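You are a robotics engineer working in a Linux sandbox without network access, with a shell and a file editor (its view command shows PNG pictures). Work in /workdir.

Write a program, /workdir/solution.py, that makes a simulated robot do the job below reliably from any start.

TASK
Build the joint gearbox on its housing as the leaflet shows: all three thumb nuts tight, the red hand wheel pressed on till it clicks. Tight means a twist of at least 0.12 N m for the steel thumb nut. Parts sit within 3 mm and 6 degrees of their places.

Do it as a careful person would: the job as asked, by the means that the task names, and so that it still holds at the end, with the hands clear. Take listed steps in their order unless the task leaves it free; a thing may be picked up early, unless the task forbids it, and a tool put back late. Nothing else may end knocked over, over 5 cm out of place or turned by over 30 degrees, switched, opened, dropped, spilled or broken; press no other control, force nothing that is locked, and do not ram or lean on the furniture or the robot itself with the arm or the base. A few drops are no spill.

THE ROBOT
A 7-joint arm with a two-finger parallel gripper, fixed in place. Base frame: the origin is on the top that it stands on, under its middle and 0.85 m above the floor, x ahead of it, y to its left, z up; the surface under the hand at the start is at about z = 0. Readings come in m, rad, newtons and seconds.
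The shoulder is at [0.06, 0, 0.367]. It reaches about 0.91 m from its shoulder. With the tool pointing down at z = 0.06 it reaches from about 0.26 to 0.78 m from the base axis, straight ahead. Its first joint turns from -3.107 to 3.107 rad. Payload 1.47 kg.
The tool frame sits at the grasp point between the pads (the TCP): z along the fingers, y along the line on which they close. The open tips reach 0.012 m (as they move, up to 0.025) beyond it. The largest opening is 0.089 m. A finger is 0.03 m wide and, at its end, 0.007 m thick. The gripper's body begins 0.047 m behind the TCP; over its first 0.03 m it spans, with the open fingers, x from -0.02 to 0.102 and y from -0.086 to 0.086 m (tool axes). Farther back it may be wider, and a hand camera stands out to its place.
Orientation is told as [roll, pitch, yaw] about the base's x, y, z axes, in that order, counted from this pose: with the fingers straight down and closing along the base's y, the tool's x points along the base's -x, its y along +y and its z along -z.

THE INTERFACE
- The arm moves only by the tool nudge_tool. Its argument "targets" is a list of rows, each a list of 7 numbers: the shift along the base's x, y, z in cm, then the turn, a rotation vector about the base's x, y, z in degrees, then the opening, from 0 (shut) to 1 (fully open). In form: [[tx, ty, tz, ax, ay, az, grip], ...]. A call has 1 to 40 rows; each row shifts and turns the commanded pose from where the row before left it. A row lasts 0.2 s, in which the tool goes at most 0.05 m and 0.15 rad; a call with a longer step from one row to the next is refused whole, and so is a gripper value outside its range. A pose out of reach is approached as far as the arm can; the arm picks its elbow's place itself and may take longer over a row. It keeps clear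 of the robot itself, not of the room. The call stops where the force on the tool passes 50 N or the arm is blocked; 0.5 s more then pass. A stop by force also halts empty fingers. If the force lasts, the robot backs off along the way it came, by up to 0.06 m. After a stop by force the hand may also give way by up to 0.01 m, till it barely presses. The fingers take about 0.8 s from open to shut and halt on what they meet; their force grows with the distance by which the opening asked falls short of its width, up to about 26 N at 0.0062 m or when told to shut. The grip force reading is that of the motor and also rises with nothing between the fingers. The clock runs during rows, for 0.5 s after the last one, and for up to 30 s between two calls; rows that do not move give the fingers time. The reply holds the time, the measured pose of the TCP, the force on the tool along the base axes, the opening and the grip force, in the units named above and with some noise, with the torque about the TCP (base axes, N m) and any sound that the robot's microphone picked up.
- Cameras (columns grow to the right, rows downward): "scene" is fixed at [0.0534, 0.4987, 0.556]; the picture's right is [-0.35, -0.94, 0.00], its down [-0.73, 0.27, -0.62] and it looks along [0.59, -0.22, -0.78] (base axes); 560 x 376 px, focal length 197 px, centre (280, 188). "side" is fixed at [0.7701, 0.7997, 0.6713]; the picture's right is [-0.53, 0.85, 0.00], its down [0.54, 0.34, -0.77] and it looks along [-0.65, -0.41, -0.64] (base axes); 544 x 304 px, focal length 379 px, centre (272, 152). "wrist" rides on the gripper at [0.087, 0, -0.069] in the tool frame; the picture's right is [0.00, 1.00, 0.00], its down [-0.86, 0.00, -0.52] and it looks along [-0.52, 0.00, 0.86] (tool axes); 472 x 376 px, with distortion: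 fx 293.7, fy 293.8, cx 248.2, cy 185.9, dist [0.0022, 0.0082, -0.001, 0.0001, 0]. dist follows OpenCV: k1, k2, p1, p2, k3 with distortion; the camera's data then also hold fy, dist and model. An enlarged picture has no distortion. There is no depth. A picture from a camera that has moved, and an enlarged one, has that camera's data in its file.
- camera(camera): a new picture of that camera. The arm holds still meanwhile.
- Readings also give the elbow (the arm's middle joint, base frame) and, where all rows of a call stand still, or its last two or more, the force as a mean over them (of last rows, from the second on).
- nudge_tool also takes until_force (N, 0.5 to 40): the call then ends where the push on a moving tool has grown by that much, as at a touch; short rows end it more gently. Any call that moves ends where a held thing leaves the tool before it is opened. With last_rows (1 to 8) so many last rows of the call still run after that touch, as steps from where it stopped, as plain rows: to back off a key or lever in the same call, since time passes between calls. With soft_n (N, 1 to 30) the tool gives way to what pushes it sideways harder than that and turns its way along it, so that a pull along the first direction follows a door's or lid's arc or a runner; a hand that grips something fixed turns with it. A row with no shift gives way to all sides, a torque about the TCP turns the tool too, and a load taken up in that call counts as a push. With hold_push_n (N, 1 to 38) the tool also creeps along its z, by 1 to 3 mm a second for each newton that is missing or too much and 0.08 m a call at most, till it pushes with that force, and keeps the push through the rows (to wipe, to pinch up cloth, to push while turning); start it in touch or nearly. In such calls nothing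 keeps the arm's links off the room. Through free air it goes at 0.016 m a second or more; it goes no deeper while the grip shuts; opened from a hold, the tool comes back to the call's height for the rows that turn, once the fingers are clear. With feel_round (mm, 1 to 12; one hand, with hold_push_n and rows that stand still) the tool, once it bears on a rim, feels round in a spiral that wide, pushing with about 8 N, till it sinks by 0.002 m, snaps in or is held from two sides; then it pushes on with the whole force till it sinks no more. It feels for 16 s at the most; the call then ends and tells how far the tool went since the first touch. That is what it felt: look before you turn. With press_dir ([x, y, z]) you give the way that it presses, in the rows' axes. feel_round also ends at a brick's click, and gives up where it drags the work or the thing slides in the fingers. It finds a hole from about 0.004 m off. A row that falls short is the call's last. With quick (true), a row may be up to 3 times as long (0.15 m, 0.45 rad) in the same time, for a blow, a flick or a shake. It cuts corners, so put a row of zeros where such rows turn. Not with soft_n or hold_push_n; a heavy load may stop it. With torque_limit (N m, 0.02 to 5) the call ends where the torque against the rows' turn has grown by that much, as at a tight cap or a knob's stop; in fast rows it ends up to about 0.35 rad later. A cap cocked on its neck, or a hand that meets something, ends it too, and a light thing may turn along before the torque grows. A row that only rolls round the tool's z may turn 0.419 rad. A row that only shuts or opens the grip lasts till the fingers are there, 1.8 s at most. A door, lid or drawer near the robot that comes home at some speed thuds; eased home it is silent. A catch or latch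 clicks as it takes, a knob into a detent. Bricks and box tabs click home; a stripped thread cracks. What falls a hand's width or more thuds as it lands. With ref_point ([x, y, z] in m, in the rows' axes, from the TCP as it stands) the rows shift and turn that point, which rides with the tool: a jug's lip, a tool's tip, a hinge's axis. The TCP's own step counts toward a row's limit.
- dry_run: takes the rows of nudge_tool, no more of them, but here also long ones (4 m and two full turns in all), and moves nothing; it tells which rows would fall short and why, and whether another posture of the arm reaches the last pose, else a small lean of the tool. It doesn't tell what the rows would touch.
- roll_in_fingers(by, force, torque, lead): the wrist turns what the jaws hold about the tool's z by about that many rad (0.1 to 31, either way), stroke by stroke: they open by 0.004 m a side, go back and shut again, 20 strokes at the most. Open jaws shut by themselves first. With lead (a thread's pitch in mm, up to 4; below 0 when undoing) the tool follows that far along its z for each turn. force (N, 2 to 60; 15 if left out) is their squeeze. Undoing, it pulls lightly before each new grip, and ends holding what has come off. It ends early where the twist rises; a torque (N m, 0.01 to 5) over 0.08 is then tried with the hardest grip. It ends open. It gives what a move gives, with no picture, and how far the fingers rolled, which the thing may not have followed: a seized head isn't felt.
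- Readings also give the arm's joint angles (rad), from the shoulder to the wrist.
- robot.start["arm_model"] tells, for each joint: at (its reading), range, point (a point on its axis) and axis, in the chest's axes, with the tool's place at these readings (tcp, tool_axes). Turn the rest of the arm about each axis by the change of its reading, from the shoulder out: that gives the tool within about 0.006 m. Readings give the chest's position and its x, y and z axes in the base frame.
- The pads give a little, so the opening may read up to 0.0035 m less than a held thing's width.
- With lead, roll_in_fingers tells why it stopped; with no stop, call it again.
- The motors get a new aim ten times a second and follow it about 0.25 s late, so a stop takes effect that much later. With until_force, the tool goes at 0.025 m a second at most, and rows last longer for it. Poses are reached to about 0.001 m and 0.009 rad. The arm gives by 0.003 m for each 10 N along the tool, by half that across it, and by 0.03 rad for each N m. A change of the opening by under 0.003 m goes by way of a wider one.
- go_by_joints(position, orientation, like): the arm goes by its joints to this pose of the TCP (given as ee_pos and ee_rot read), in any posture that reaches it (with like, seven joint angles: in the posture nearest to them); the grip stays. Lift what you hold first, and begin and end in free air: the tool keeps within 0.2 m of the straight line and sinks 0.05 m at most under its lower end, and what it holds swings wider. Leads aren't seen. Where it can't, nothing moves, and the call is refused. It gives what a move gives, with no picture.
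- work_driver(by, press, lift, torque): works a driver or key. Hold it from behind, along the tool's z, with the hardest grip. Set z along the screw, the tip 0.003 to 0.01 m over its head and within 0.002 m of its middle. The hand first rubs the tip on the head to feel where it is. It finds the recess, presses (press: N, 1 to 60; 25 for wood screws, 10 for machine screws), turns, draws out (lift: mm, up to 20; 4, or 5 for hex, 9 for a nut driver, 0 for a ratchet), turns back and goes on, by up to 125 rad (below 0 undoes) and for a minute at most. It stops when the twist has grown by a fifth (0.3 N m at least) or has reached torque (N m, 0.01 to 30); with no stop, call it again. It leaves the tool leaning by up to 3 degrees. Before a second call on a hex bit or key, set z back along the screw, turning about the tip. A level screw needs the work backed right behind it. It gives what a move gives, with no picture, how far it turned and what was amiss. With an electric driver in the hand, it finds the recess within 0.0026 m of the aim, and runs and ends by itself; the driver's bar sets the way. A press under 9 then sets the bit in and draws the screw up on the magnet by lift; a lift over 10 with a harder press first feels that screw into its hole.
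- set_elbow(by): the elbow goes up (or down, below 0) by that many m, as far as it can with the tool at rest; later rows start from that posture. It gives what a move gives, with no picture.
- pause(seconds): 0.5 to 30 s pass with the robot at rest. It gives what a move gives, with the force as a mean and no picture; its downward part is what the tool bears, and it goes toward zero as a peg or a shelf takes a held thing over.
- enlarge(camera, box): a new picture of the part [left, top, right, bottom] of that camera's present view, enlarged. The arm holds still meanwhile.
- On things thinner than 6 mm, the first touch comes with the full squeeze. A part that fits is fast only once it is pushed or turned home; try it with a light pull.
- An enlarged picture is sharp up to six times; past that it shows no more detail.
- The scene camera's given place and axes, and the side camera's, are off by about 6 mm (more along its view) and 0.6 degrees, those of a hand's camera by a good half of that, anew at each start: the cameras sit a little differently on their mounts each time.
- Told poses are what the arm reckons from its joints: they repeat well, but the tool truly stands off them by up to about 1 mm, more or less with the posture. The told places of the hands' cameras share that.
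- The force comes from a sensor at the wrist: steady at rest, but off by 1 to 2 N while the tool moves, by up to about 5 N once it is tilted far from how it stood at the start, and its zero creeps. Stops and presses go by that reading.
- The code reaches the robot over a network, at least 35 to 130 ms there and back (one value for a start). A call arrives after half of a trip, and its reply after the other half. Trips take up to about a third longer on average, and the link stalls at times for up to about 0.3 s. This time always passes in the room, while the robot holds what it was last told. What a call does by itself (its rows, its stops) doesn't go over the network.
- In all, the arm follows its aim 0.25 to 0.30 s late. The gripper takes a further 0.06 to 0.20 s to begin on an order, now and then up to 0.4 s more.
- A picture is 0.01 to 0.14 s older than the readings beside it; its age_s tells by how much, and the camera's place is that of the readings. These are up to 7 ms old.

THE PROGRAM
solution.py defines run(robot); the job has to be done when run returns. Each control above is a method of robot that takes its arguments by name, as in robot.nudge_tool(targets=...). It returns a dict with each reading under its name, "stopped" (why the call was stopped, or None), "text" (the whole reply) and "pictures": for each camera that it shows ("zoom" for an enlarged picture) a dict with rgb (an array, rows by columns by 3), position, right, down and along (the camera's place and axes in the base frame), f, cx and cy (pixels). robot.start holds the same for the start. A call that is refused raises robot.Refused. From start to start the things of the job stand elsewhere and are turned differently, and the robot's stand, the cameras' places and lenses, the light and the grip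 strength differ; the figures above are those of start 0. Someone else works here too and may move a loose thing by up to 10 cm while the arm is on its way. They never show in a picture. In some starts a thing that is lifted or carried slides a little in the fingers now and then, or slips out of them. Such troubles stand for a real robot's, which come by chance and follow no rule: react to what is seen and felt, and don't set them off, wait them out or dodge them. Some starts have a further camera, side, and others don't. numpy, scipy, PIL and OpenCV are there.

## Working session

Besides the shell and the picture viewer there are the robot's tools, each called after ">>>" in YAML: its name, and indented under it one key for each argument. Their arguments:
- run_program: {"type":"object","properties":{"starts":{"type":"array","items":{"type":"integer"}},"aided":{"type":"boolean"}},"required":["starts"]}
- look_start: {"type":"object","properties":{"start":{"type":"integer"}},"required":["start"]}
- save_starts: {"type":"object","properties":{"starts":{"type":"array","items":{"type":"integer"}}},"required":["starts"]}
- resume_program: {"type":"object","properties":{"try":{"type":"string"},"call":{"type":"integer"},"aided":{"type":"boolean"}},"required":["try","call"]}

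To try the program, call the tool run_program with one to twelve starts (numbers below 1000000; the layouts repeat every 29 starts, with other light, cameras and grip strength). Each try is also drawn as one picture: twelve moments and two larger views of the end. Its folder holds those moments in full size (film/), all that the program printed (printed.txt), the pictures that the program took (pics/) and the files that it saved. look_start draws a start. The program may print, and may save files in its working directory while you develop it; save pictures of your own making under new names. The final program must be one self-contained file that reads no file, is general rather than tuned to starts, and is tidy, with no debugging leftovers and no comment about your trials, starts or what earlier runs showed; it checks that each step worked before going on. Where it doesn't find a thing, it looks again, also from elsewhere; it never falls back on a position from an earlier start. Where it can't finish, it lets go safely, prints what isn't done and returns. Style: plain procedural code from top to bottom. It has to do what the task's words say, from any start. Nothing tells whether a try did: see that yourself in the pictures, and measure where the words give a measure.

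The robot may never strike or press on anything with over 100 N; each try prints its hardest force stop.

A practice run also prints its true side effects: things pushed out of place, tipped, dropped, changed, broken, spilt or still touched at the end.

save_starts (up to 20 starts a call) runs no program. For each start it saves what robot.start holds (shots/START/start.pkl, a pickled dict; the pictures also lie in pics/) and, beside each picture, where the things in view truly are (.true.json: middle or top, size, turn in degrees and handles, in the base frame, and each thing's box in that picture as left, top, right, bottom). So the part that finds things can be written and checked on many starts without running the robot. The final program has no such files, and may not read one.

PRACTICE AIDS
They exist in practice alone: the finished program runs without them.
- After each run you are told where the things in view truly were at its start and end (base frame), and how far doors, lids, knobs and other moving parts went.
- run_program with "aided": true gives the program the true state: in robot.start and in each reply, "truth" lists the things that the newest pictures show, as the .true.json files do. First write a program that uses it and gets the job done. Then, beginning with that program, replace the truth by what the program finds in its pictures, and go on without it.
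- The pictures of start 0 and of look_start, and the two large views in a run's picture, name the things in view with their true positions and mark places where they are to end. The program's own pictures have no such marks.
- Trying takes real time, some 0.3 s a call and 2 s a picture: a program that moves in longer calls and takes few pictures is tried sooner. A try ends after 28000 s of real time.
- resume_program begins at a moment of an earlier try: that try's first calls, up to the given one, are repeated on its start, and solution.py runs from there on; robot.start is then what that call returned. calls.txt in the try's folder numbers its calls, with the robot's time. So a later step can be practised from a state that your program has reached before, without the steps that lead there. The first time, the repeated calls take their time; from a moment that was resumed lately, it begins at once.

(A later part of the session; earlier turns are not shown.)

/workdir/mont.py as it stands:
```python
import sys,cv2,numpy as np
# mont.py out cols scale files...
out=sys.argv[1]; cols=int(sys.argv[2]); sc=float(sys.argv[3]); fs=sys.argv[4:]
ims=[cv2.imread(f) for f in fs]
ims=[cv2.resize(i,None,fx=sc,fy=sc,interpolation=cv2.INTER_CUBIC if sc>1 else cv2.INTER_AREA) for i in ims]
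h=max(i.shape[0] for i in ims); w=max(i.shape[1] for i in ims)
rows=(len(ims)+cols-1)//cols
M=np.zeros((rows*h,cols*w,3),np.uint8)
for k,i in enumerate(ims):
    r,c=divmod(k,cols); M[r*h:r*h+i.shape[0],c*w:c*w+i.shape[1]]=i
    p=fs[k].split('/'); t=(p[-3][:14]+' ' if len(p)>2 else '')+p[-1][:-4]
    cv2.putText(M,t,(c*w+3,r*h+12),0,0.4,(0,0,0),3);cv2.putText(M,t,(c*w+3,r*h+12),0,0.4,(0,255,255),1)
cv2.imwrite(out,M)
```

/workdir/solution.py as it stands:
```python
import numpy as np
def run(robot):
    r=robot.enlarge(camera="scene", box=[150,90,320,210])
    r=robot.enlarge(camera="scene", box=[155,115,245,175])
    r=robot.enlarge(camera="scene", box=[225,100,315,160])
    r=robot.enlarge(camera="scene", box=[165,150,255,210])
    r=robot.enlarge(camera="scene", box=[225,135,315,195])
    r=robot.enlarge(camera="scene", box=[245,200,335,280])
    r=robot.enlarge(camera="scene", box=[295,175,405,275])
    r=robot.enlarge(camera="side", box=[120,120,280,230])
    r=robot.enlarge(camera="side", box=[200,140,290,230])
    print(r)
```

View /tmp/m.png

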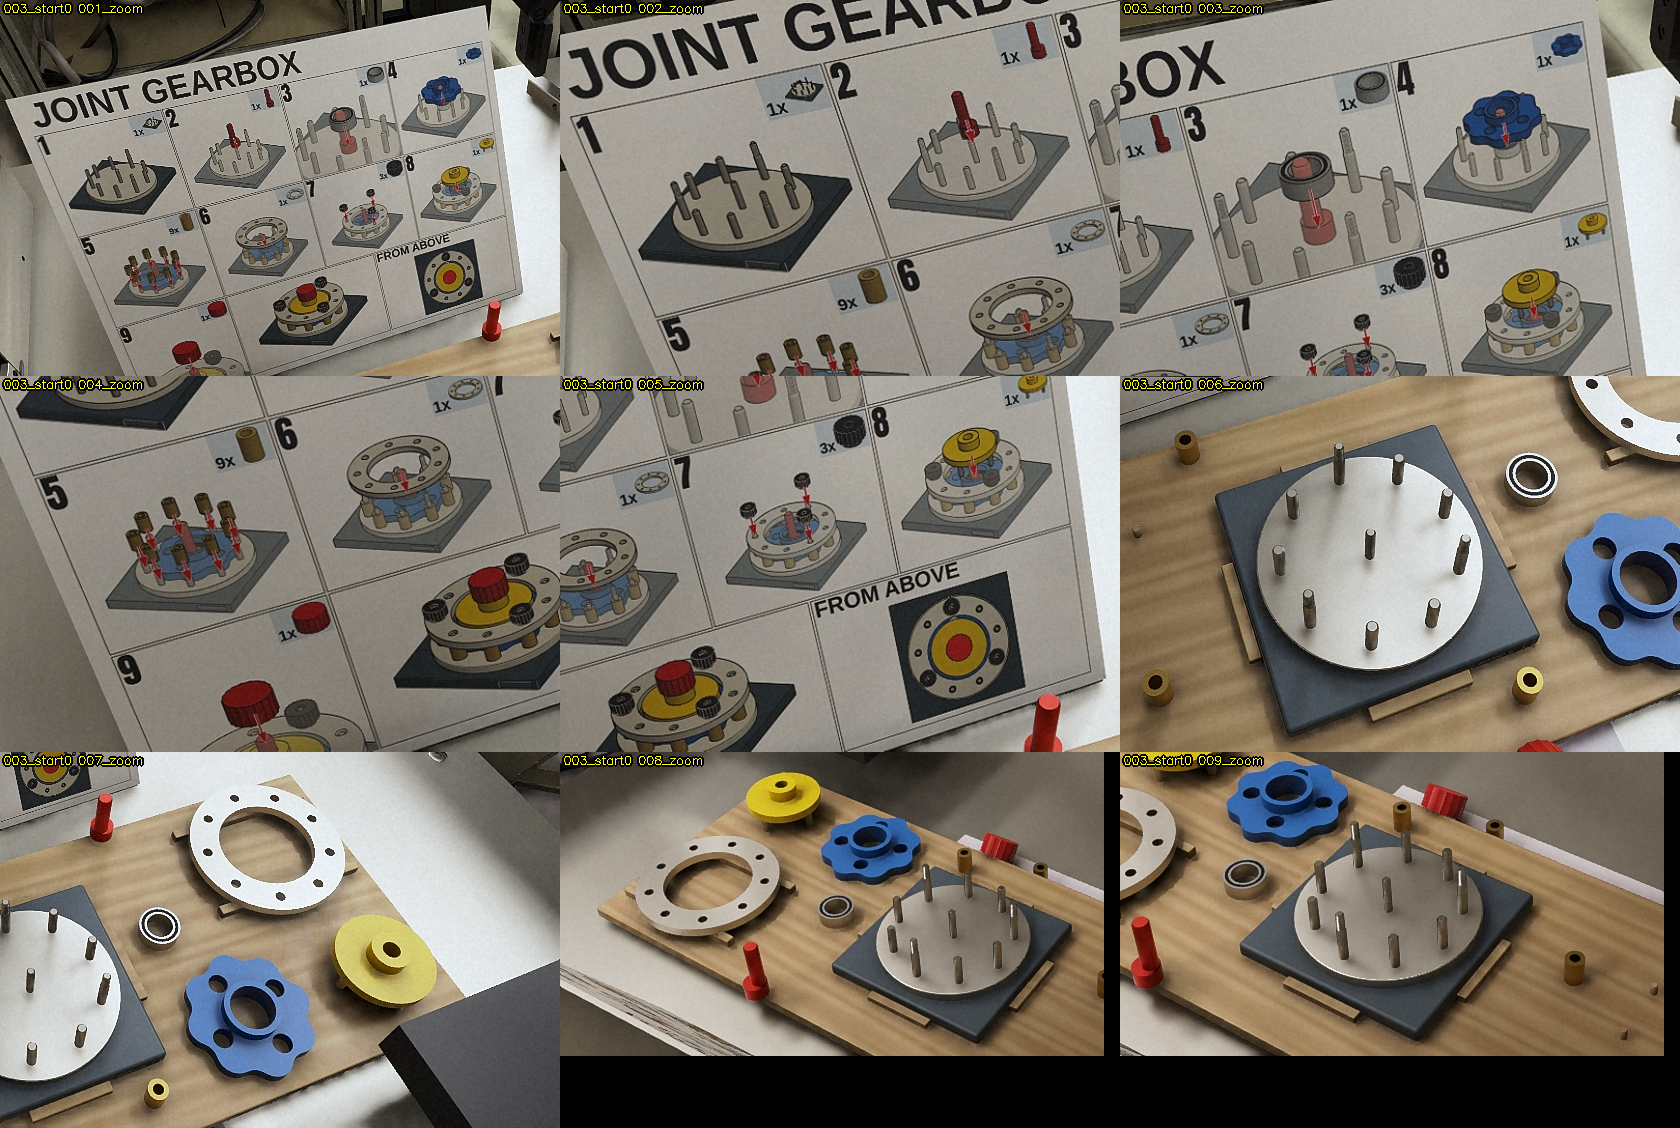

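View /workdir/runs/003_start0/film.png

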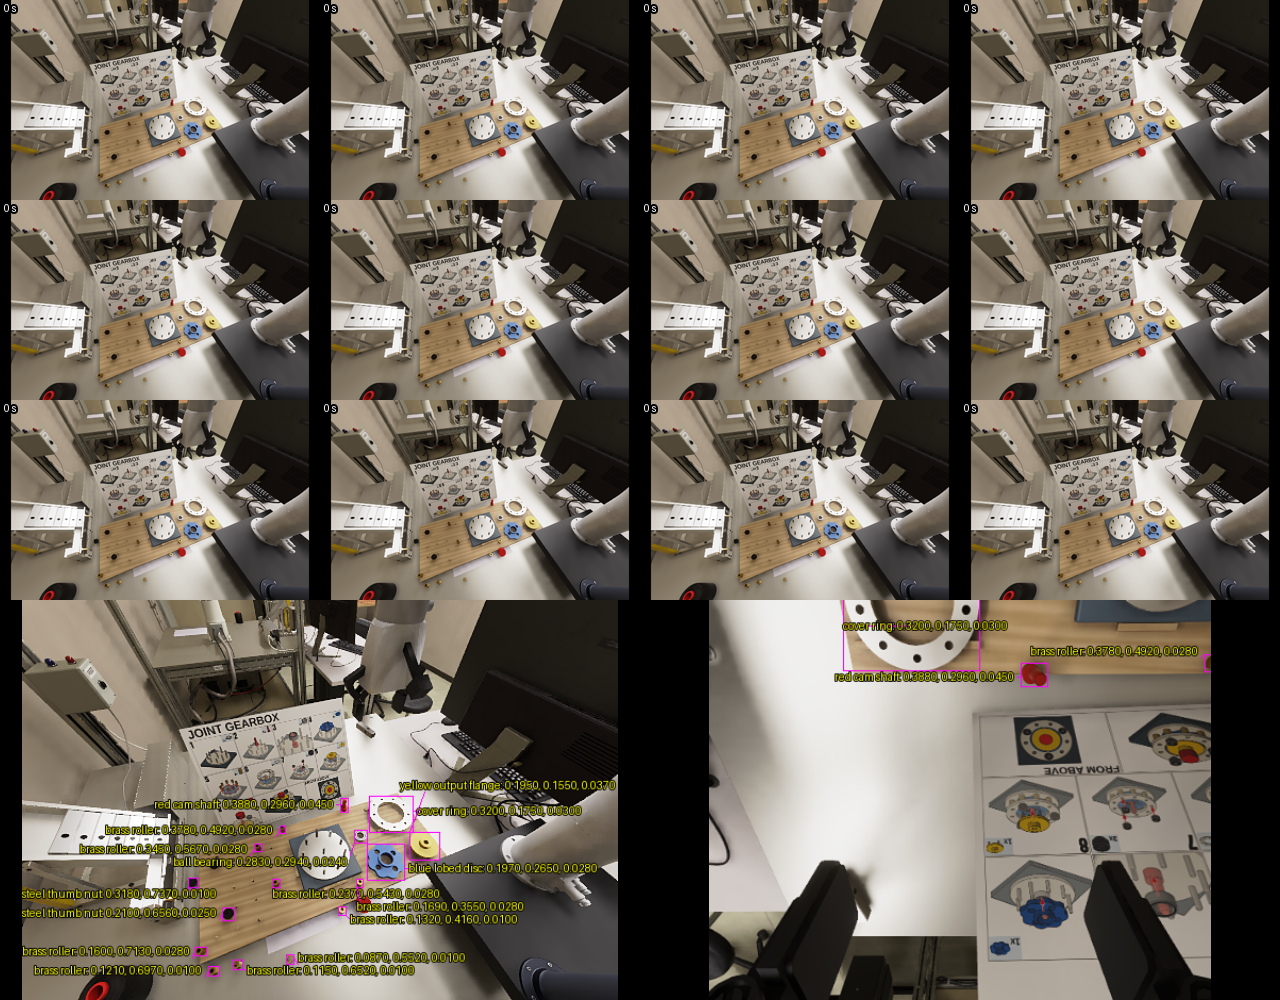

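```bash
cd /workdir; python3 - <<'E'
import json,glob,pickle,numpy as np
for s in range(29):
    names={}
    for f in glob.glob(f'shots/{s}/pics/*.true.json'):
        for t in json.load(open(f))['things']:
            names[(t['name'],tuple(t['centre']))]=t
    st=pickle.load(open(f'shots/{s}/start.pkl','rb'))
    print('---',s,st['ee_pos'],st['ee_rot'],list(st['pictures']),st['pictures']['scene']['position'],st['pictures']['scene']['f'],st['chest position'])
    o=[]
    for k,t in sorted(names.items()):
        if t['name']!='brass roller' or t['tilt']>3:
            o.append(f"{t['name'].split()[-1]}{[int(c*1000) for c in t['centre']]}"+(f"T{t['tilt']}" if t['tilt']>2 else '')+(f"y{t['yaw']:.0f}" if t['name'].split()[-1] in('disc','ring','flange') else ''))
    print(' '.join(o).replace(', ',','))
E
```

```text
--- 0 [0.4164, 0.2321, 0.3152] [0.0, -0.002, -0.002] ['scene', 'wrist', 'side'] [0.0534 0.4987 0.556 ] 196.7 [-0.0001, -0.0001, 0.367]
bearing[283,294,24] disc[197,265,28]y-70 ring[320,175,30]y-90 shaft[388,296,45] nut[210,656,25] nut[318,737,10]T90 flange[195,155,37]y-90
--- 1 [0.3736, 0.1199, 0.3568] [0.002, 0.0, -0.004] ['scene', 'wrist', 'side'] [0.3995 0.646  0.5562] 192.7 [-0.0001, -0.0, 0.3668]
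bearing[377,250,24] disc[77,314,10]y166 roller[130,514,7]T90 ring[320,75,30]y-90 shaft[92,584,27] nut[184,639,10]T90 nut[359,462,25] flange[195,55,37]y-90
--- 2 [0.1964, 0.3347, 0.3346] [0.0, 0.0, 0.002] ['scene', 'wrist', 'side'] [0.3984 0.6479 0.7153] 259.3 [-0.0, -0.0001, 0.3671]
bearing[380,517,24] disc[197,265,28]y-70 ring[320,175,30]y-90 shaft[231,563,45] nut[311,673,25] nut[363,731,7] flange[195,155,37]y-90
--- 3 [-0.0371, 0.4622, 0.3577] [0.0, 0.0, 0.003] ['scene', 'wrist', 'side'] [0.3981 0.6478 0.7155] 227.6 [-0.0001, 0.0, 0.3671]
bearing[400,381,16]T49 disc[197,265,28]y-70 ring[320,175,30]y-90 shaft[301,598,45] nut[124,424,7] nut[402,567,7] flange[195,155,37]y-90
--- 4 [0.1759, 0.3454, 0.3054] [-0.002, 0.0, 0.0] ['scene', 'wrist', 'side'] [0.3979 0.4985 0.5553] 206.2 [0.0, 0.0, 0.3671]
bearing[357,187,24] disc[197,165,28]y-70 roller[126,433,7]T90 roller[178,634,7]T90 ring[320,75,30]y-90 shaft[424,453,9]T94 nut[300,575,25] nut[428,557,7] flange[195,55,37]y-90
--- 5 [0.0194, 0.4492, 0.3546] [0.002, 0.0, 0.0] ['scene', 'wrist', 'side'] [0.3977 0.4982 0.5554] 187.7 [0.0002, 0.0002, 0.367]
bearing[149,307,24] disc[197,165,28]y-70 roller[339,631,7]T90 ring[320,75,30]y-90 shaft[121,547,27] nut[183,634,7] nut[271,635,7] flange[195,55,37]y-90
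--- 6 [0.1626, 0.3246, 0.3056] [0.003, -0.002, -0.002] ['scene', 'wrist', 'side'] [0.3983 0.6499 0.7149] 217.5 [-0.0001, 0.0001, 0.367]
bearing[142,476,24] disc[197,265,28]y-70 roller[301,743,7]T90 ring[320,175,30]y-90 shaft[300,549,45] nut[369,406,25] nut[380,618,25] flange[195,155,37]y-90
--- 7 [0.3355, 0.1243, 0.2739] [0.0, 0.0, 0.0] ['scene', 'wrist', 'side'] [0.0536 0.6488 0.7161] 202.0 [0.0001, 0.0001, 0.367]
bearing[299,19,6] disc[197,215,28]y-70 ring[320,125,30]y-90 shaft[106,455,8]T96 nut[295,680,11]T57 nut[420,633,7] flange[109,355,19]y-33
--- 8 [-0.1496, 0.362, 0.3526] [0.0, 0.0, 0.0] ['scene', 'wrist', 'side'] [0.218  0.6482 0.7153] 193.9 [-0.0001, 0.0001, 0.367]
bearing[407,434,16]T90 disc[76,318,10]y130 roller[126,478,7]T90 roller[406,609,7]T90 ring[320,175,30]y-90 shaft[78,675,27] nut[248,734,7] nut[381,524,25] flange[195,155,37]y-90
--- 9 [0.1817, 0.3715, 0.3017] [-0.002, 0.002, -0.002] ['scene', 'wrist', 'side'] [0.3982 0.4998 0.715 ] 219.0 [-0.0001, 0.0002, 0.367]
bearing[264,-31,6] disc[197,165,28]y-70 roller[400,455,7]T90 ring[320,75,30]y-90 shaft[386,245,45] nut[167,506,25] nut[169,457,25] flange[195,55,37]y-90
--- 10 [0.3412, 0.3377, 0.3311] [0.0, 0.0, 0.0] ['scene', 'wrist', 'side'] [0.2211 0.6472 0.5555] 187.7 [-0.0001, 0.0001, 0.3669]
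bearing[167,424,24] disc[197,165,28]y-70 ring[320,75,30]y-90 shaft[151,482,45] nut[128,656,7] nut[264,458,25] flange[122,336,27]T25y155
--- 11 [0.3874, 0.2529, 0.3634] [-0.002, 0.0, 0.002] ['scene', 'wrist', 'side'] [0.0524 0.6479 0.7156] 250.4 [-0.0001, -0.0001, 0.367]
bearing[369,443,24] disc[125,278,24]T18y-94 roller[265,635,7]T90 ring[320,75,30]y-90 shaft[343,542,45] nut[187,575,25] nut[366,388,25] flange[195,55,37]y-90
--- 12 [0.2129, 0.4587, 0.2645] [0.0, 0.0, 0.0] ['scene', 'wrist', 'side'] [0.0511 0.6481 0.7151] 261.6 [0.0001, 0.0, 0.3669]
bearing[357,401,6] disc[147,265,28]y-70 roller[194,730,7]T90 ring[270,175,30]y-90 shaft[316,503,45] nut[319,699,25] nut[354,554,7] flange[78,458,27]T26y169
--- 13 [0.3699, 0.1613, 0.3152] [-0.002, 0.0, 0.0] ['scene', 'wrist', 'side'] [0.0528 0.6476 0.716 ] 191.8 [-0.0, -0.0, 0.367]
bearing[300,293,24] disc[197,265,28]y-70 roller[168,739,7]T90 ring[320,175,30]y-90 shaft[371,613,45] nut[275,518,25] nut[376,449,25] flange[86,388,19]y-2
--- 14 [-0.0836, 0.4051, 0.295] [0.0, 0.0, 0.0] ['scene', 'wrist', 'side'] [0.2186 0.4993 0.7149] 246.2 [0.0002, -0.0001, 0.3672]
bearing[385,343,24] disc[108,360,21]T14y-172 ring[320,175,30]y-90 shaft[418,494,9]T91 nut[117,741,7] nut[215,736,7] flange[195,155,37]y-90
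--- 15 [-0.0984, 0.4488, 0.3482] [0.0, 0.0, 0.0] ['scene', 'wrist', 'side'] [0.2194 0.6475 0.7153] 211.3 [-0.0, 0.0001, 0.3671]
bearing[378,439,24] disc[197,265,28]y-70 ring[320,175,30]y-90 shaft[372,498,45] nut[120,686,7] nut[240,706,25] flange[195,155,37]y-90
--- 16 [0.4846, 0.2239, 0.2675] [0.0, 0.0, 0.0] ['scene', 'wrist', 'side'] [0.221  0.6459 0.5565] 279.2 [-0.0001, 0.0002, 0.3669]
bearing[184,67,6] disc[256,-23,28]y-115 roller[432,255,7]T90 ring[279,-173,30]y-135 shaft[330,104,45] nut[592,115,25] nut[635,340,7] flange[177,-99,37]y-135
--- 17 [-0.0169, 0.4824, 0.3026] [0.0, 0.0, -0.002] ['scene', 'wrist', 'side'] [0.397  0.5002 0.7156] 221.1 [0.0002, -0.0001, 0.3667]
bearing[80,275,6] disc[129,380,25]T20y0 ring[320,125,30]y-90 shaft[173,682,27] nut[124,699,7] nut[402,612,7] flange[195,105,37]y-90
--- 18 [0.292, 0.2076, 0.2838] [0.0, 0.0, 0.0] ['scene', 'wrist', 'side'] [0.0508 0.647  0.7156] 290.0 [0.0001, 0.0001, 0.367]
bearing[152,397,24] disc[197,165,28]y-70 roller[224,634,7]T90 roller[400,445,7]T90 ring[320,75,30]y-90 shaft[379,288,45] nut[303,594,25] nut[401,574,10]T52 flange[195,55,37]y-90
--- 19 [0.1741, 0.3941, 0.3682] [0.0, 0.0, 0.0] ['scene', 'wrist', 'side'] [0.3975 0.6486 0.7155] 290.8 [0.0, 0.0001, 0.3671]
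bearing[192,468,24] disc[105,392,20]T13y150 ring[320,125,30]y-90 shaft[108,574,27] nut[276,644,25] nut[318,467,25] flange[195,105,37]y-90
--- 20 [0.2022, 0.3012, 0.3195] [0.0, 0.0, 0.0] ['scene', 'wrist', 'side'] [0.3964 0.5005 0.5559] 187.7 [0.0001, 0.0001, 0.367]
bearing[378,307,24] disc[197,265,28]y-70 roller[120,406,7]T90 roller[127,696,7]T90 ring[320,175,30]y-90 shaft[186,759,9]T92 nut[209,525,25] nut[310,664,25] flange[195,155,37]y-90
--- 21 [0.3188, 0.2285, 0.2639] [0.0, 0.0, 0.0] ['scene', 'wrist', 'side'] [0.0499 0.648  0.715 ] 230.0 [-0.0, 0.0001, 0.3671]
bearing[428,363,6]T180 disc[103,317,20]T13y14 roller[199,752,7]T90 roller[405,641,7]T90 ring[320,175,30]y-90 shaft[159,509,45] nut[124,418,7] nut[220,595,25] flange[195,155,37]y-90
--- 22 [-0.0373, 0.4679, 0.3202] [0.002, 0.0, 0.0] ['scene', 'wrist', 'side'] [0.219  0.6477 0.5553] 187.7 [0.0001, -0.0, 0.3669]
bearing[131,424,16]T51 disc[197,215,28]y-70 roller[363,692,7]T90 ring[320,125,30]y-90 shaft[377,351,45] nut[261,514,25] nut[391,694,7] flange[195,105,37]y-90
--- 23 [0.4044, 0.297, 0.2891] [0.0, 0.0, -0.002] ['scene', 'wrist', 'side'] [0.222  0.6487 0.7152] 254.6 [-0.0001, 0.0002, 0.367]
bearing[384,256,24] disc[197,165,28]y-70 roller[122,457,7]T90 ring[320,75,30]y-90 shaft[105,566,9]T91 nut[245,492,25] nut[406,587,10]T90 flange[195,55,37]y-90
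--- 24 [0.3677, 0.2638, 0.2629] [0.0, 0.0, -0.002] ['scene', 'wrist', 'side'] [0.051  0.6472 0.5555] 195.3 [-0.0001, 0.0, 0.3671]
bearing[289,290,24] disc[197,265,28]y-70 roller[404,496,7]T90 ring[320,175,30]y-90 shaft[99,291,27] nut[235,690,25] nut[381,539,25] flange[195,155,37]y-90
--- 25 [0.3665, 0.1351, 0.3175] [-0.005, -0.001, -0.004] ['scene', 'wrist', 'side'] [0.3981 0.6466 0.5561] 217.3 [0.0001, 0.0, 0.367]
bearing[287,175,24] disc[197,165,28]y-70 ring[320,75,30]y-90 shaft[438,490,9]T94 nut[85,478,7] nut[377,499,25] flange[195,55,37]y-90
--- 26 [-0.1535, 0.436, 0.294] [-0.002, 0.0, 0.0] ['scene', 'wrist', 'side'] [0.2179 0.5002 0.7151] 221.5 [0.0, 0.0, 0.3669]
bearing[290,283,24] disc[197,265,28]y-70 ring[320,175,30]y-90 shaft[111,468,27] nut[252,702,25] nut[326,594,25] flange[195,155,37]y-90
--- 27 [0.1278, 0.3638, 0.3261] [0.002, 0.0, 0.0] ['scene', 'wrist', 'side'] [0.3973 0.6481 0.5557] 194.0 [-0.0001, -0.0, 0.3671]
bearing[368,252,24] disc[105,283,20]T13y10 ring[320,125,30]y-90 shaft[82,397,27] nut[114,552,7] nut[434,663,7] flange[195,105,37]y-90
--- 28 [0.4121, 0.3359, 0.3644] [0.0, 0.0, 0.0] ['scene', 'wrist', 'side'] [0.2201 0.4987 0.7148] 233.7 [-0.0001, 0.0001, 0.367]
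bearing[407,527,16]T90 disc[197,265,28]y-70 roller[130,619,7]T90 ring[320,175,30]y-90 shaft[115,503,27] nut[352,597,25] nut[379,426,25] flange[195,155,37]y-90
```

```bash
cd /workdir; python3 mont.py /tmp/m.png 3 1 shots/{1,2,3,4,5,6,7,8,9}/pics/000_scene.png
```

```text
(no output)
```

View /tmp/m.png

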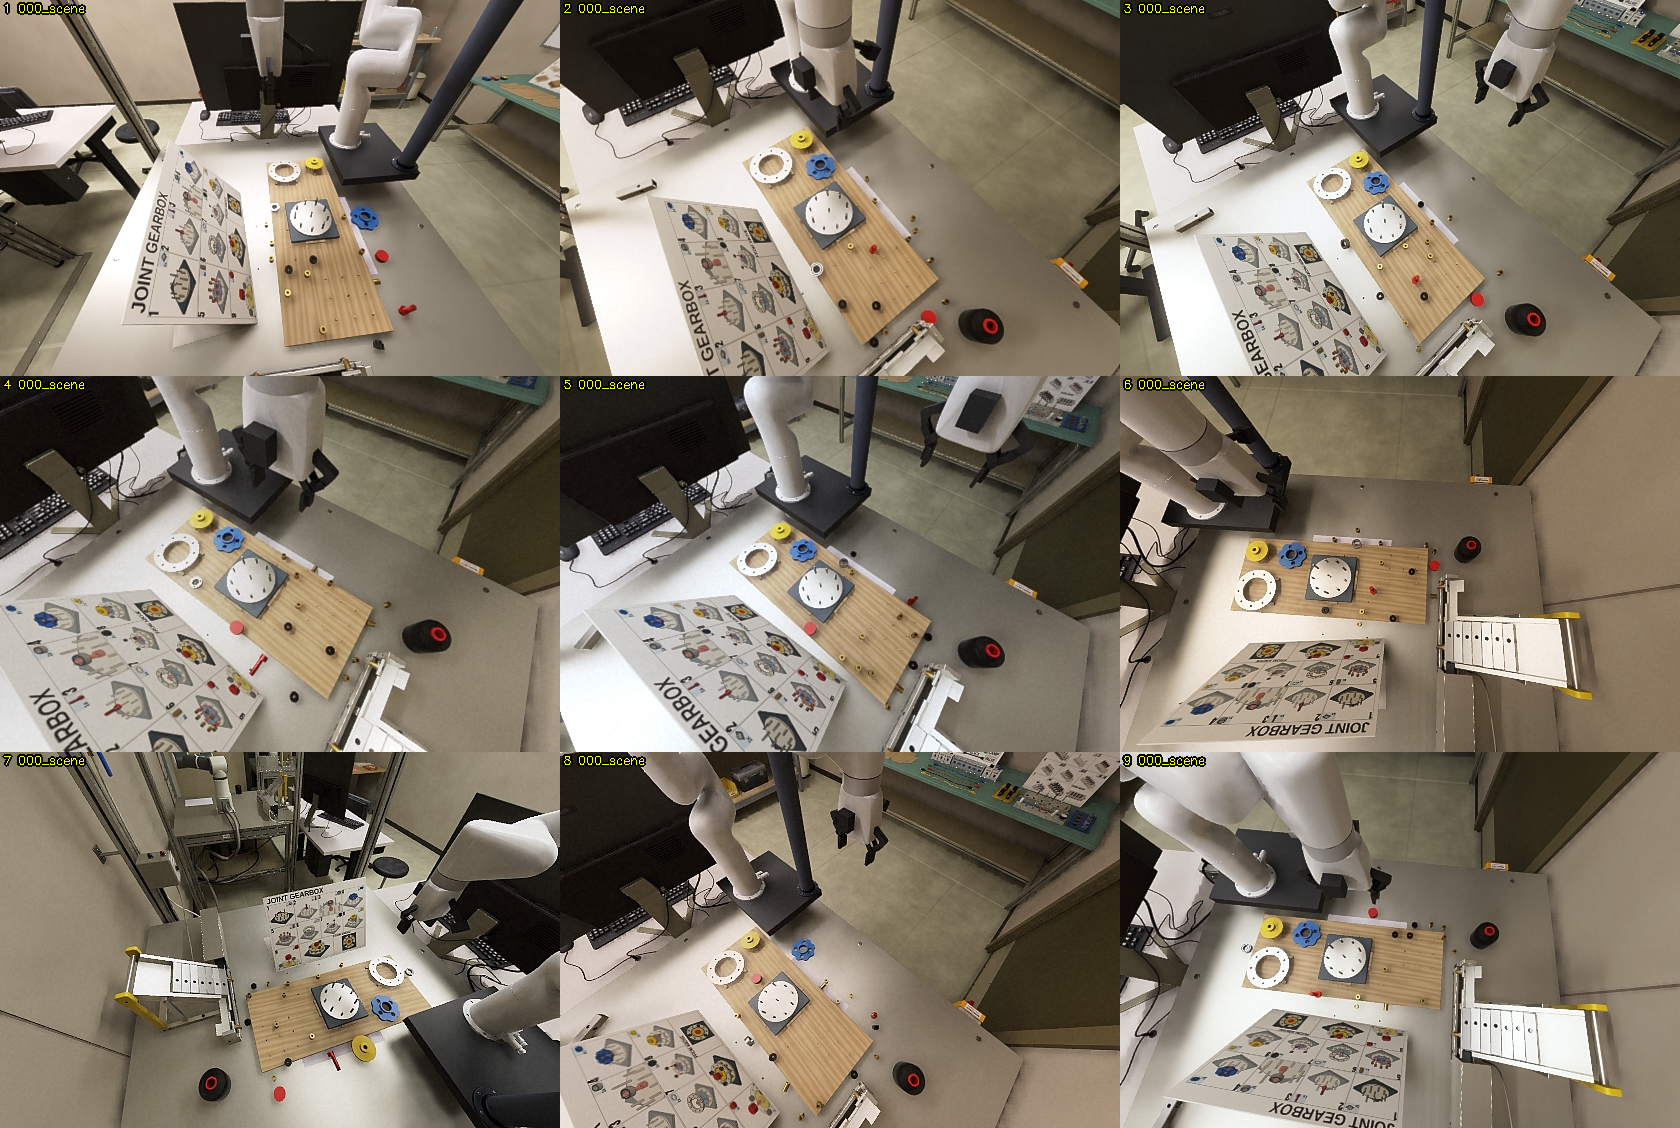

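```bash
cd /workdir; cat > lib0.py <<'E'
import numpy as np,cv2,json,pickle,glob
def proj(c,P):
    P=np.asarray(P,float); d=P-np.asarray(c['position'])
    z=d@np.asarray(c['along']); x=d@np.asarray(c['right'])/z; y=d@np.asarray(c['down'])/z
    if c.get('dist') is not None:
        k1,k2,p1,p2,k3=c['dist']; r2=x*x+y*y; g=1+k1*r2+k2*r2*r2+k3*r2**3
        x,y=x*g+2*p1*x*y+p2*(r2+2*x*x), y*g+p1*(r2+2*y*y)+2*p2*x*y
    return np.stack([c['cx']+c['f']*x,c['cy']+c.get('fy',c['f'])*y],-1)
def load(f):
    c=json.load(open(f[:-4]+'.json')); c['rgb']=cv2.imread(f)[...,::-1].copy()
    for k in('position','right','down','along'): c[k]=np.array(c[k])
    return c
def ortho(c,x0,x1,y0,y1,z,res):
    xs=np.arange(x1,x0,-res); ys=np.arange(y1,y0,-res)
    X,Y=np.meshgrid(xs,ys,indexing='ij')
    uv=proj(c,np.stack([X,Y,X*0+z],-1)).astype(np.float32)-0.5
    return cv2.remap(c['rgb'],uv[...,0],uv[...,1],cv2.INTER_CUBIC)
E
python3 - <<'E'
from lib0 import *
ims=[]
for s in range(29):
    c=load(f'shots/{s}/pics/000_scene.png')
    o=ortho(c,-0.1,0.8,-0.3,0.95,0.01,0.0035)[...,::-1].copy()
    cv2.putText(o,str(s),(3,15),0,0.5,(0,255,255),1)
    cv2.imwrite(f'/tmp/o{s:02d}.png',o)
E
python3 mont.py /tmp/m.png 5 1 /tmp/o??.png
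```

```text
(no output)
```

View /tmp/m.png

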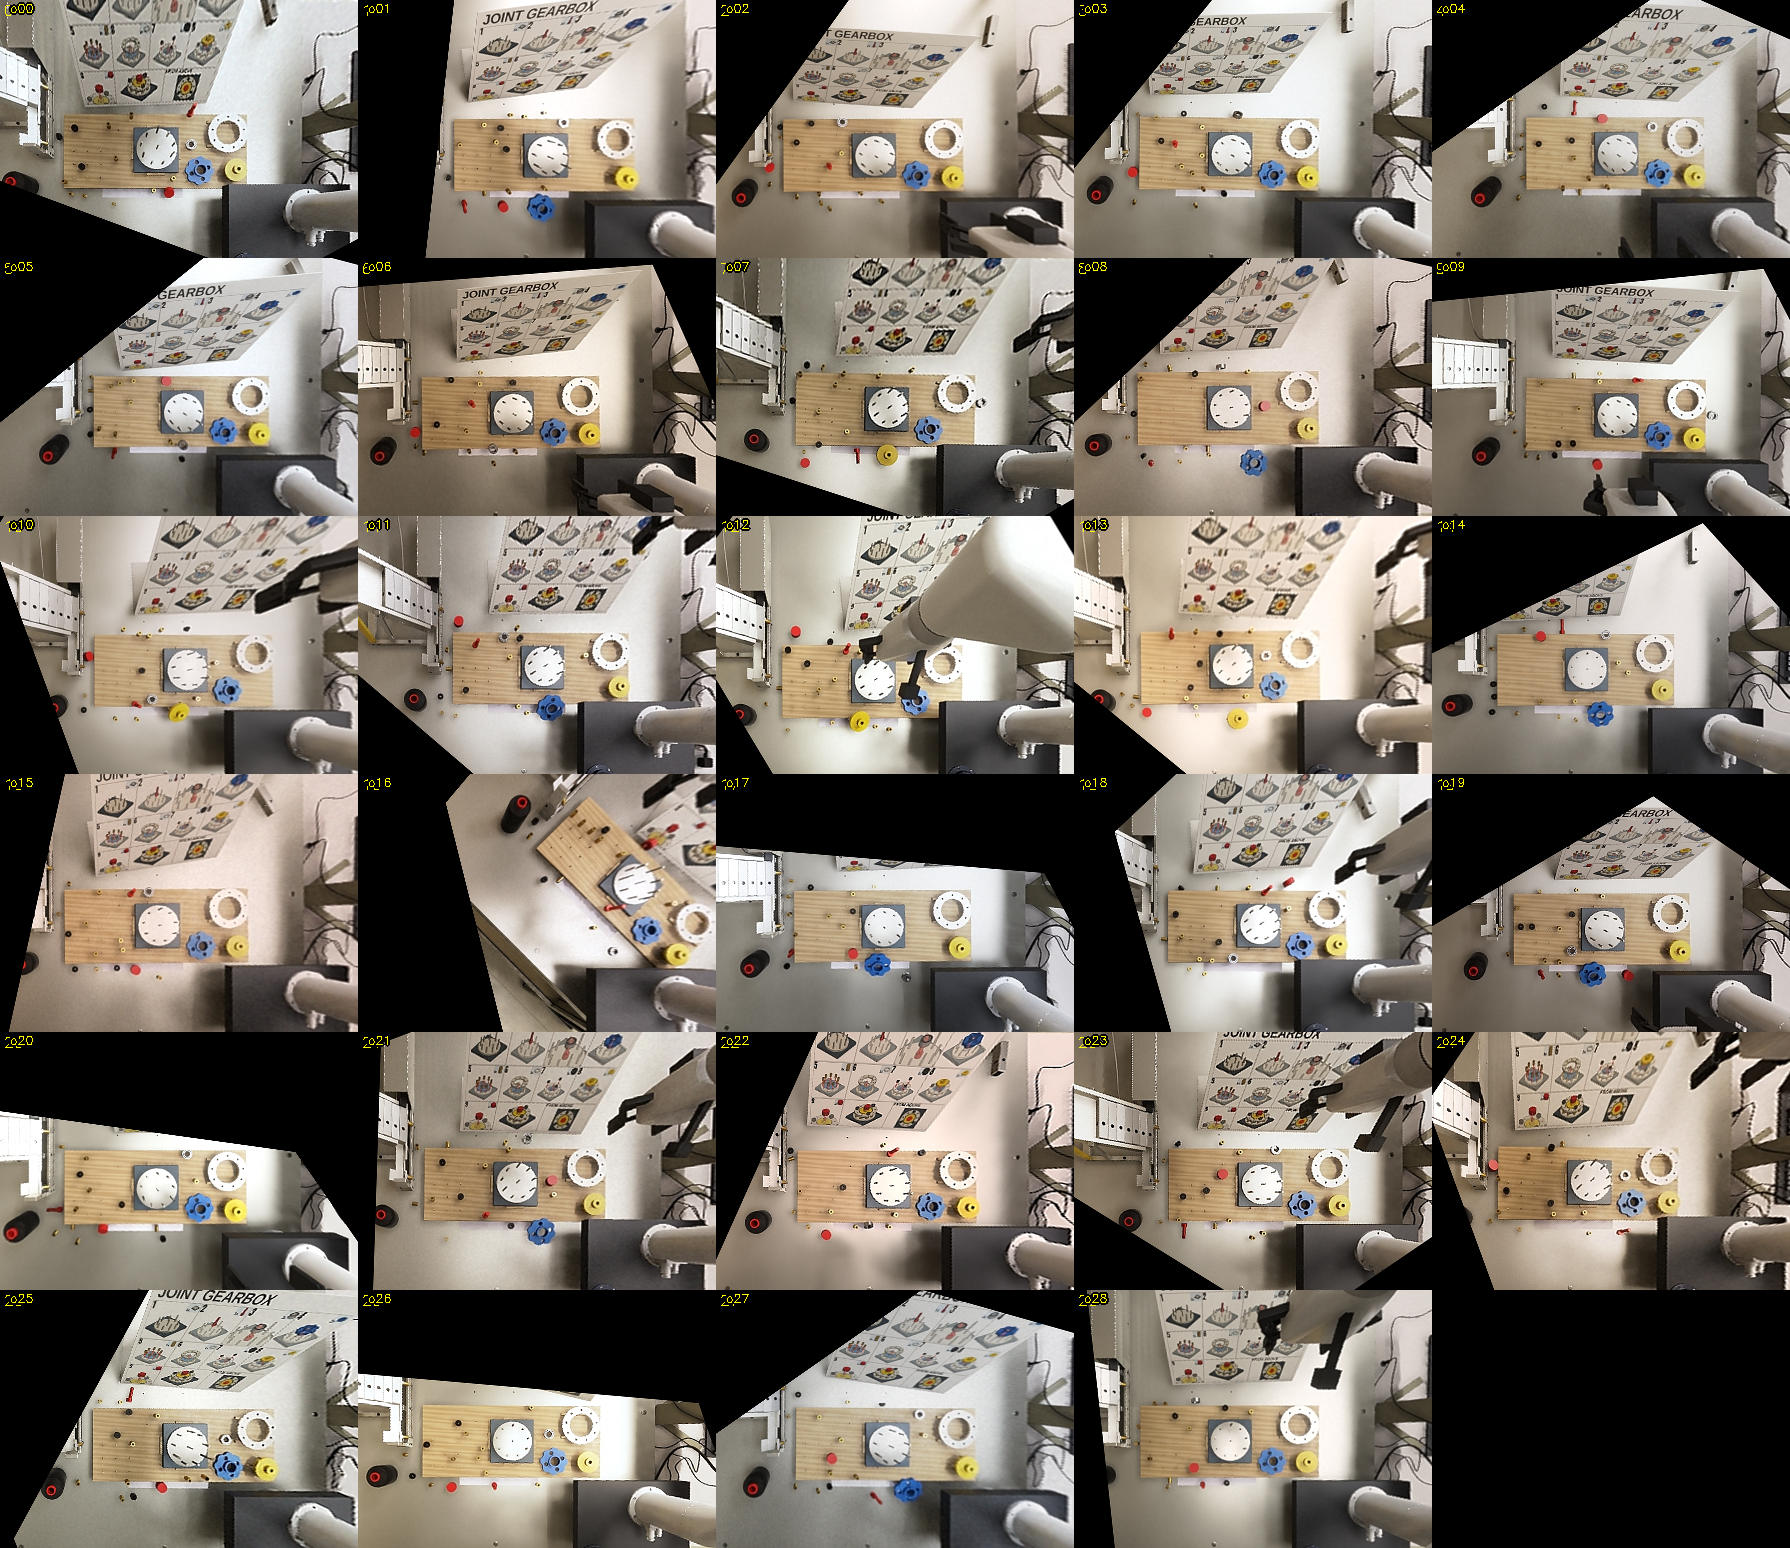

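```bash
cd /workdir; mkdir -p dev; cat > dev/base0.py <<'E'
import numpy as np, time, pickle
from scipy.spatial.transform import Rotation as Rot
DOWN=np.diag([-1.,1,-1])
S={}
def upd(r):
    S['r']=r; S['p']=np.array(r['ee_pos']); S['R']=Rot.from_euler('xyz',r['ee_rot']).as_matrix()@DOWN
    return r
def rz(a): return Rot.from_euler('z',a,degrees=True).as_matrix()
def ry(a): return Rot.from_euler('y',a,degrees=True).as_matrix()
def go(robot,p,R=None,g=None,step=0.04,**k):
    if g is None: g=S.get('g',1.0)
    S['g']=g
    if R is None: R=S['R']
    d=np.array(p)-S['p']; w=Rot.from_matrix(R@S['R'].T).as_rotvec()
    n=int(max(1,np.ceil(np.linalg.norm(d)/step),np.ceil(np.linalg.norm(w)/0.14)))
    t=time.time()
    r=upd(robot.nudge_tool(targets=[[*(d/n*100),*np.degrees(w/n),g]]*n,**k))
    print('go',np.round(p,4),n,'rows %.1fs'%(time.time()-t),'clock',r['clock'],r['ee_pos'],r['ee_rot'],r['ft_force'],r['grip_width'],r['stopped'],list(r['pictures']),r['joint angles'])
    return r
def proj(c,P):
    d=np.asarray(P,float)-c['position']; z=d@c['along']
    return np.stack([c['cx']+c['f']*(d@c['right'])/z,c['cy']+c['f']*(d@c['down'])/z],-1),z
def zoom(robot,name,c,P,size):
    uv,z=proj(c,P); h=size*c['f']/z/2; H,W=c['rgb'].shape[:2]; w=h*W/H
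    b=[uv[0]-w,uv[1]-h,uv[0]+w,uv[1]+h]
    t=time.time()
    try:
        r=robot.enlarge(camera=name,box=[float(v) for v in b])
    except robot.Refused as e:
        print('refused',e); return
    print('zoom',np.round(b),'%.1fs'%(time.time()-t),{k:v for k,v in r['pictures']['zoom'].items() if k in('f','cx','cy')})
    return r['pictures']['zoom']
CAM=np.array([0.087,0,-0.069]); LOOK=np.array([-0.52,0,0.855])
def view(robot,P,yaw,tilt,dist):
    R=rz(yaw)@ry(tilt)@DOWN
    go(robot,np.array(P)-R@(CAM+LOOK*dist),R)
    return robot.camera(camera='wrist')['pictures']['wrist']
E
cat dev/base0.py > solution.py; cat >> solution.py <<'E'
def run(robot):
    upd(robot.start)
    print([a for a in dir(robot) if not a.startswith('_')])
    r=go(robot,[0.30,0.35,0.25],rz(45)@DOWN); print(r['text']); print(r.keys())
    r=robot.dry_run(targets=[[6,38,-22,0,0,0,1]]); print(r)
    r=robot.dry_run(targets=[[-10.5,-29.5,0,0,0,0,1],[0,0,-18,0,0,0,1]]); print(r)
    r=robot.dry_run(targets=[[1,0,0,0,0,0,1]]); print(r)
    sc=robot.start['pictures']['scene']; sd=robot.start['pictures']['side']
    for P,size,yaw in [([0.283,0.404,0.04],0.17,60),([0.283,0.294,0.024],0.06,60),([0.197,0.265,0.03],0.12,60),([0.32,0.175,0.03],0.16,45),([0.195,0.155,0.04],0.11,45)]:
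        for tilt in (25,):
            c=view(robot,P,yaw,tilt,0.27); zoom(robot,'wrist',c,P,size)
    for P,size,yaw,tilt in [([0.388,0.296,0.045],0.08,45,25),([0.388,0.296,0.045],0.08,45,-25),([0.283,0.404,0.04],0.15,60,-25),([0.13,0.36,0.01],0.07,80,20),([0.21,0.656,0.025],0.05,80,0),([0.318,0.737,0.01],0.05,80,-10),([0.237,0.543,0.028],0.05,80,0)]:
        c=view(robot,P,yaw,tilt,0.25); zoom(robot,'wrist',c,P,size)
E
```

```text
(no output)
```

>>> run_program:
  starts: [0]

```text
start 0: the program ran to its end; ended at 25 s after 40 calls; force stops 0; side effects: none; picture: runs/004_start0/film.png
truly, at the start (base frame, m): red cam shaft middle [0.388, 0.296, 0.045], turned -44.0 degrees; ball bearing middle [0.283, 0.294, 0.024], turned 93.0 degrees; brass roller middle [0.121, 0.697, 0.01], turned -115.0 degrees; brass roller middle [0.345, 0.567, 0.028], turned -163.0 degrees; brass roller middle [0.087, 0.552, 0.01], turned -173.0 degrees; brass roller middle [0.237, 0.543, 0.028], turned 63.0 degrees; brass roller middle [0.115, 0.652, 0.01], turned 97.0 degrees; brass roller middle [0.169, 0.355, 0.028], turned -169.0 degrees; brass roller middle [0.16, 0.713, 0.028], turned 23.0 degrees; brass roller middle [0.132, 0.416, 0.01], turned 150.0 degrees; brass roller middle [0.378, 0.492, 0.028], turned -43.0 degrees; blue lobed disc middle [0.197, 0.265, 0.028], turned -70.0 degrees; cover ring middle [0.32, 0.175, 0.03], turned -90.0 degrees; yellow output flange middle [0.195, 0.155, 0.037], turned -90.0 degrees; steel thumb nut middle [0.318, 0.737, 0.01], turned 0.0 degrees; steel thumb nut middle [0.21, 0.656, 0.025], turned -165.0 degrees
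truly, at the end (base frame, m): red cam shaft middle [0.388, 0.296, 0.045], turned -44.0 degrees; ball bearing middle [0.283, 0.294, 0.024], turned 93.0 degrees; brass roller middle [0.121, 0.697, 0.01], turned -115.0 degrees; brass roller middle [0.345, 0.567, 0.028], turned -163.0 degrees; brass roller middle [0.087, 0.552, 0.01], turned -173.0 degrees; brass roller middle [0.237, 0.543, 0.028], turned 63.0 degrees; brass roller middle [0.115, 0.652, 0.01], turned 97.0 degrees; brass roller middle [0.169, 0.355, 0.028], turned -169.0 degrees; brass roller middle [0.16, 0.713, 0.028], turned 23.0 degrees; brass roller middle [0.132, 0.416, 0.01], turned 150.0 degrees; brass roller middle [0.378, 0.492, 0.028], turned -43.0 degrees; blue lobed disc middle [0.197, 0.265, 0.028], turned -70.0 degrees; cover ring middle [0.32, 0.175, 0.03], turned -90.0 degrees; yellow output flange middle [0.195, 0.155, 0.037], turned -90.0 degrees; steel thumb nut middle [0.318, 0.737, 0.01], turned 0.0 degrees; steel thumb nut middle [0.21, 0.656, 0.025], turned -165.0 degrees
.2823 0.1993] 3 rows 0.8s clock 6.7 [0.2075, 0.2823, 0.1991] [0.0, 0.433, 1.045] [-0.4, 0.0, 0.1] 0.0888 None [] [0.185, 0.073, 0.901, 2.361, -0.04, 1.168, -3.067]
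zoom [167. 121. 331. 251.] 0.6s {'f': 846.2, 'cx': 234.2, 'cy': 188.5}
go [0.3341 0.1891 0.1993] 4 rows 1.5s clock 8.9 [0.3325, 0.1907, 0.1988] [0.002, 0.44, 0.785] [-0.4, -0.4, -0.1] 0.0888 None [] [-0.504, 0.232, 1.176, 2.3, -0.26, 1.213, -3.067]
zoom [137. 100. 355. 274.] 0.6s {'f': 635.8, 'cx': 240.8, 'cy': 186.0}
go [0.2091 0.1691 0.2093] 4 rows 1.1s clock 10.6 [0.2101, 0.168, 0.209] [-0.007, 0.438, 0.78] [-0.2, -0.1, 0.2] 0.0888 None [] [-1.239, 0.552, 2.07, 2.648, -0.407, 1.278, -2.697]
zoom [177. 127. 326. 246.] 0.6s {'f': 926.4, 'cx': 225.9, 'cy': 186.2}
go [0.4037 0.3117 0.1944] 7 rows 2.1s clock 13.5 [0.4045, 0.3114, 0.1949] [-0.002, 0.433, 0.784] [-0.6, -0.2, 0.0] 0.0888 None [] [-0.072, 0.778, 1.038, 1.726, -0.578, 1.491, -2.761]
zoom [191. 139. 308. 232.] 0.6s {'f': 1179.0, 'cx': 230.7, 'cy': 190.1}
go [0.3172 0.2252 0.158 ] 7 rows 1.9s clock 16.1 [0.3169, 0.2256, 0.158] [0.002, -0.434, 0.791] [0.3, 0.1, 0.6] 0.0888 None [] [-1.307, 0.51, 1.667, 2.834, -1.742, 0.298, -1.974]
zoom [188. 140. 306. 233.] 0.5s {'f': 1177.3, 'cx': 240.1, 'cy': 185.7}
go [0.2329 0.3173 0.153 ] 4 rows 0.9s clock 17.6 [0.2329, 0.3175, 0.1525] [-0.001, -0.434, 1.044] [0.8, 0.0, 0.4] 0.0888 None [] [-0.777, 0.487, 1.569, 2.765, -1.772, 0.349, -1.791]
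zoom [139.  99. 360. 275.] 0.6s {'f': 627.8, 'cx': 233.5, 'cy': 186.1}
go [0.1316 0.369  0.1607] 7 rows 1.4s clock 19.8 [0.1308, 0.3684, 0.161] [-0.002, 0.346, 1.403] [-0.1, -0.3, 0.4] 0.0888 None [] [0.164, 0.717, 1.304, 2.211, -0.691, 1.234, -2.616]
zoom [196. 145. 299. 227.] 0.6s {'f': 1348.4, 'cx': 237.3, 'cy': 186.3}
go [0.2025 0.6137 0.1697] 7 rows 1.6s clock 21.8 [0.2028, 0.6132, 0.1689] [0.005, 0.004, 1.393] [-0.2, -0.1, 0.1] 0.0888 None [] [0.668, 1.018, 1.016, 1.429, -0.887, 1.192, -2.735]
zoom [210. 158. 284. 217.] 0.5s {'f': 1881.3, 'cx': 241.2, 'cy': 178.7}
go [0.3063 0.6705 0.1451] 4 rows 0.9s clock 23.5 [0.3062, 0.671, 0.145] [0.0, -0.173, 1.395] [0.0, 0.1, -0.1] 0.0888 None [] [0.702, 1.185, 0.937, 1.141, -0.958, 1.052, -2.923]
zoom [211. 157. 285. 216.] 0.6s {'f': 1883.4, 'cx': 236.7, 'cy': 185.7}
go [0.2295 0.5007 0.1727] 5 rows 1.4s clock 25.1 [0.2299, 0.5004, 0.1731] [-0.005, -0.01, 1.393] [-0.1, 0.0, 0.5] 0.0888 None [] [0.25, 0.792, 1.148, 1.944, -0.881, 1.007, -2.717]
zoom [213. 155. 286. 214.] 0.5s {'f': 1885.5, 'cx': 226.7, 'cy': 197.8}
```

```bash
cd /workdir; head -c 3500 runs/004_start0/printed.txt; python3 mont.py /tmp/m.png 4 1 runs/004_start0/pics/*zoom.png
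```

```text
['Refused', 'start']
go [0.3  0.35 0.25] 6 rows 1.5s clock 2.6 [0.3007, 0.3496, 0.2507] [-0.005, 0.002, 0.787] [0.0, -0.2, 0.2] 0.0888 None [] [0.78, -0.047, 0.19, 2.328, 0.005, 0.864, -2.965]
clock: 2.6
ee_pos: [0.3007, 0.3496, 0.2507]
ee_rot: [-0.005, 0.002, 0.787]
ft_force: [0.0, -0.2, 0.2]
torque: [0.02, -0.01, 0.0]
grip_width: 0.0888
grip_force: 0.2
joint angles: [0.78, -0.047, 0.19, 2.328, 0.005, 0.864, -2.965]
elbow: [0.0801, 0.033, 0.6623]
joints allow a turn about the tool's z of: [5.934, 0.0]
chest position: [-0.0001, -0.0001, 0.367]
chest axes: [[1.0, 0.0, 0.0], [0.0, 1.0, 0.0], [0.0, 0.0, 1.0]]
dict_keys(['stopped', 'text', 'clock', 'ee_pos', 'ee_rot', 'ft_force', 'torque', 'grip_width', 'grip_force', 'joint angles', 'elbow', "joints allow a turn about the tool's z of", 'chest position', 'chest axes', 'pictures'])
{'stopped': None, 'text': 'would fall short: row 1 (row 1: the arm is stretched; short by 0.079 m and 0.0 rad; no clear posture reaches the last pose from here)', 'would fall short': 'row 1 (row 1: the arm is stretched; short by 0.079 m and 0.0 rad; no clear posture reaches the last pose from here)', 'pictures': {}}
{'stopped': None, 'text': "would fall short: row 1, 2 (row 1: the arm would meet the robot's body; short by 0.039 m and 0.0 rad; no clear posture reaches the last pose from here; it does with the tool turned by [-0.367, 0.367, 0.0] rad about the base axes)", 'would fall short': "row 1, 2 (row 1: the arm would meet the robot's body; short by 0.039 m and 0.0 rad; no clear posture reaches the last pose from here; it does with the tool turned by [-0.367, 0.367, 0.0] rad about the base axes)", 'pictures': {}}
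{'stopped': None, 'text': 'every row is in reach', 'every row is in reach': '', 'pictures': {}}
go [0.293  0.4213 0.2093] 4 rows 1.0s clock 4.1 [0.2931, 0.4212, 0.2079] [0.004, 0.438, 1.044] [-0.5, 0.0, 0.0] 0.0888 None [] [0.862, 0.534, 0.243, 1.655, -0.096, 1.407, -3.049]
zoom [131.  95. 364. 281.] 0.7s {'f': 595.0, 'cx': 237.3, 'cy': 183.9}
go [0.293  0.3113 0.1933] 3 rows 0.8s clock 5.4 [0.2925, 0.3112, 0.1942] [0.002, 0.433, 1.054] [-0.3, 0.2, 0.3] 0.0888 None [] [0.325, 0.323, 0.663, 2.093, -0.227, 1.243, -3.065]
zoom [207. 154. 289. 219.] 0.5s {'f': 1699.3, 'cx': 236.4, 'cy': 183.9}
go [0.207  0.2823 0.1993] 3 rows 0.8s clock 6.7 [0.2075, 0.2823, 0.1991] [0.0, 0.433, 1.045] [-0.4, 0.0, 0.1] 0.0888 None [] [0.185, 0.073, 0.901, 2.361, -0.04, 1.168, -3.067]
zoom [167. 121. 331. 251.] 0.6s {'f': 846.2, 'cx': 234.2, 'cy': 188.5}
go [0.3341 0.1891 0.1993] 4 rows 1.5s clock 8.9 [0.3325, 0.1907, 0.1988] [0.002, 0.44, 0.785] [-0.4, -0.4, -0.1] 0.0888 None [] [-0.504, 0.232, 1.176, 2.3, -0.26, 1.213, -3.067]
zoom [137. 100. 355. 274.] 0.6s {'f': 635.8, 'cx': 240.8, 'cy': 186.0}
go [0.2091 0.1691 0.2093] 4 rows 1.1s clock 10.6 [0.2101, 0.168, 0.209] [-0.007, 0.438, 0.78] [-0.2, -0.1, 0.2] 0.0888 None [] [-1.239, 0.552, 2.07, 2.648, -0.407, 1.278, -2.697]
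zoom [177. 127. 326. 246.] 0.6s {'f': 926.4, 'cx': 225.9, 'cy': 186.2}
go [0.4037 0.3117 0.1944] 7 rows 2.1s clock 13.5 [0.4045, 0.3114, 0.1949] [-0.002, 0.433, 0.784] [-0.6, -0.2, 0.0] 0.0888 None [] [-0.072, 0.778, 1.038, 1.726, -0.578, 1.491, -2.761]
zoom [191. 139. 308. 232.] 0.6s {'f': 1179.0, 'cx': 230.7, 'cy': 190.1}
go [0.3172 0.2252 0.158 ] 7 rows 1.9s clock 16.1 [0.3169, 0.2256, 0.158] [0.002, -0.434, 0.791] [0.3, 0.1, 0.6] 0.0888 None [] [-1.307, 0.51, 1.667, 2.834, -1.742, 0.298, -1.974]
zoom [188. 140. 306. 233.] 0.5s {'f': 1177.3, 'cx': 240.1
```

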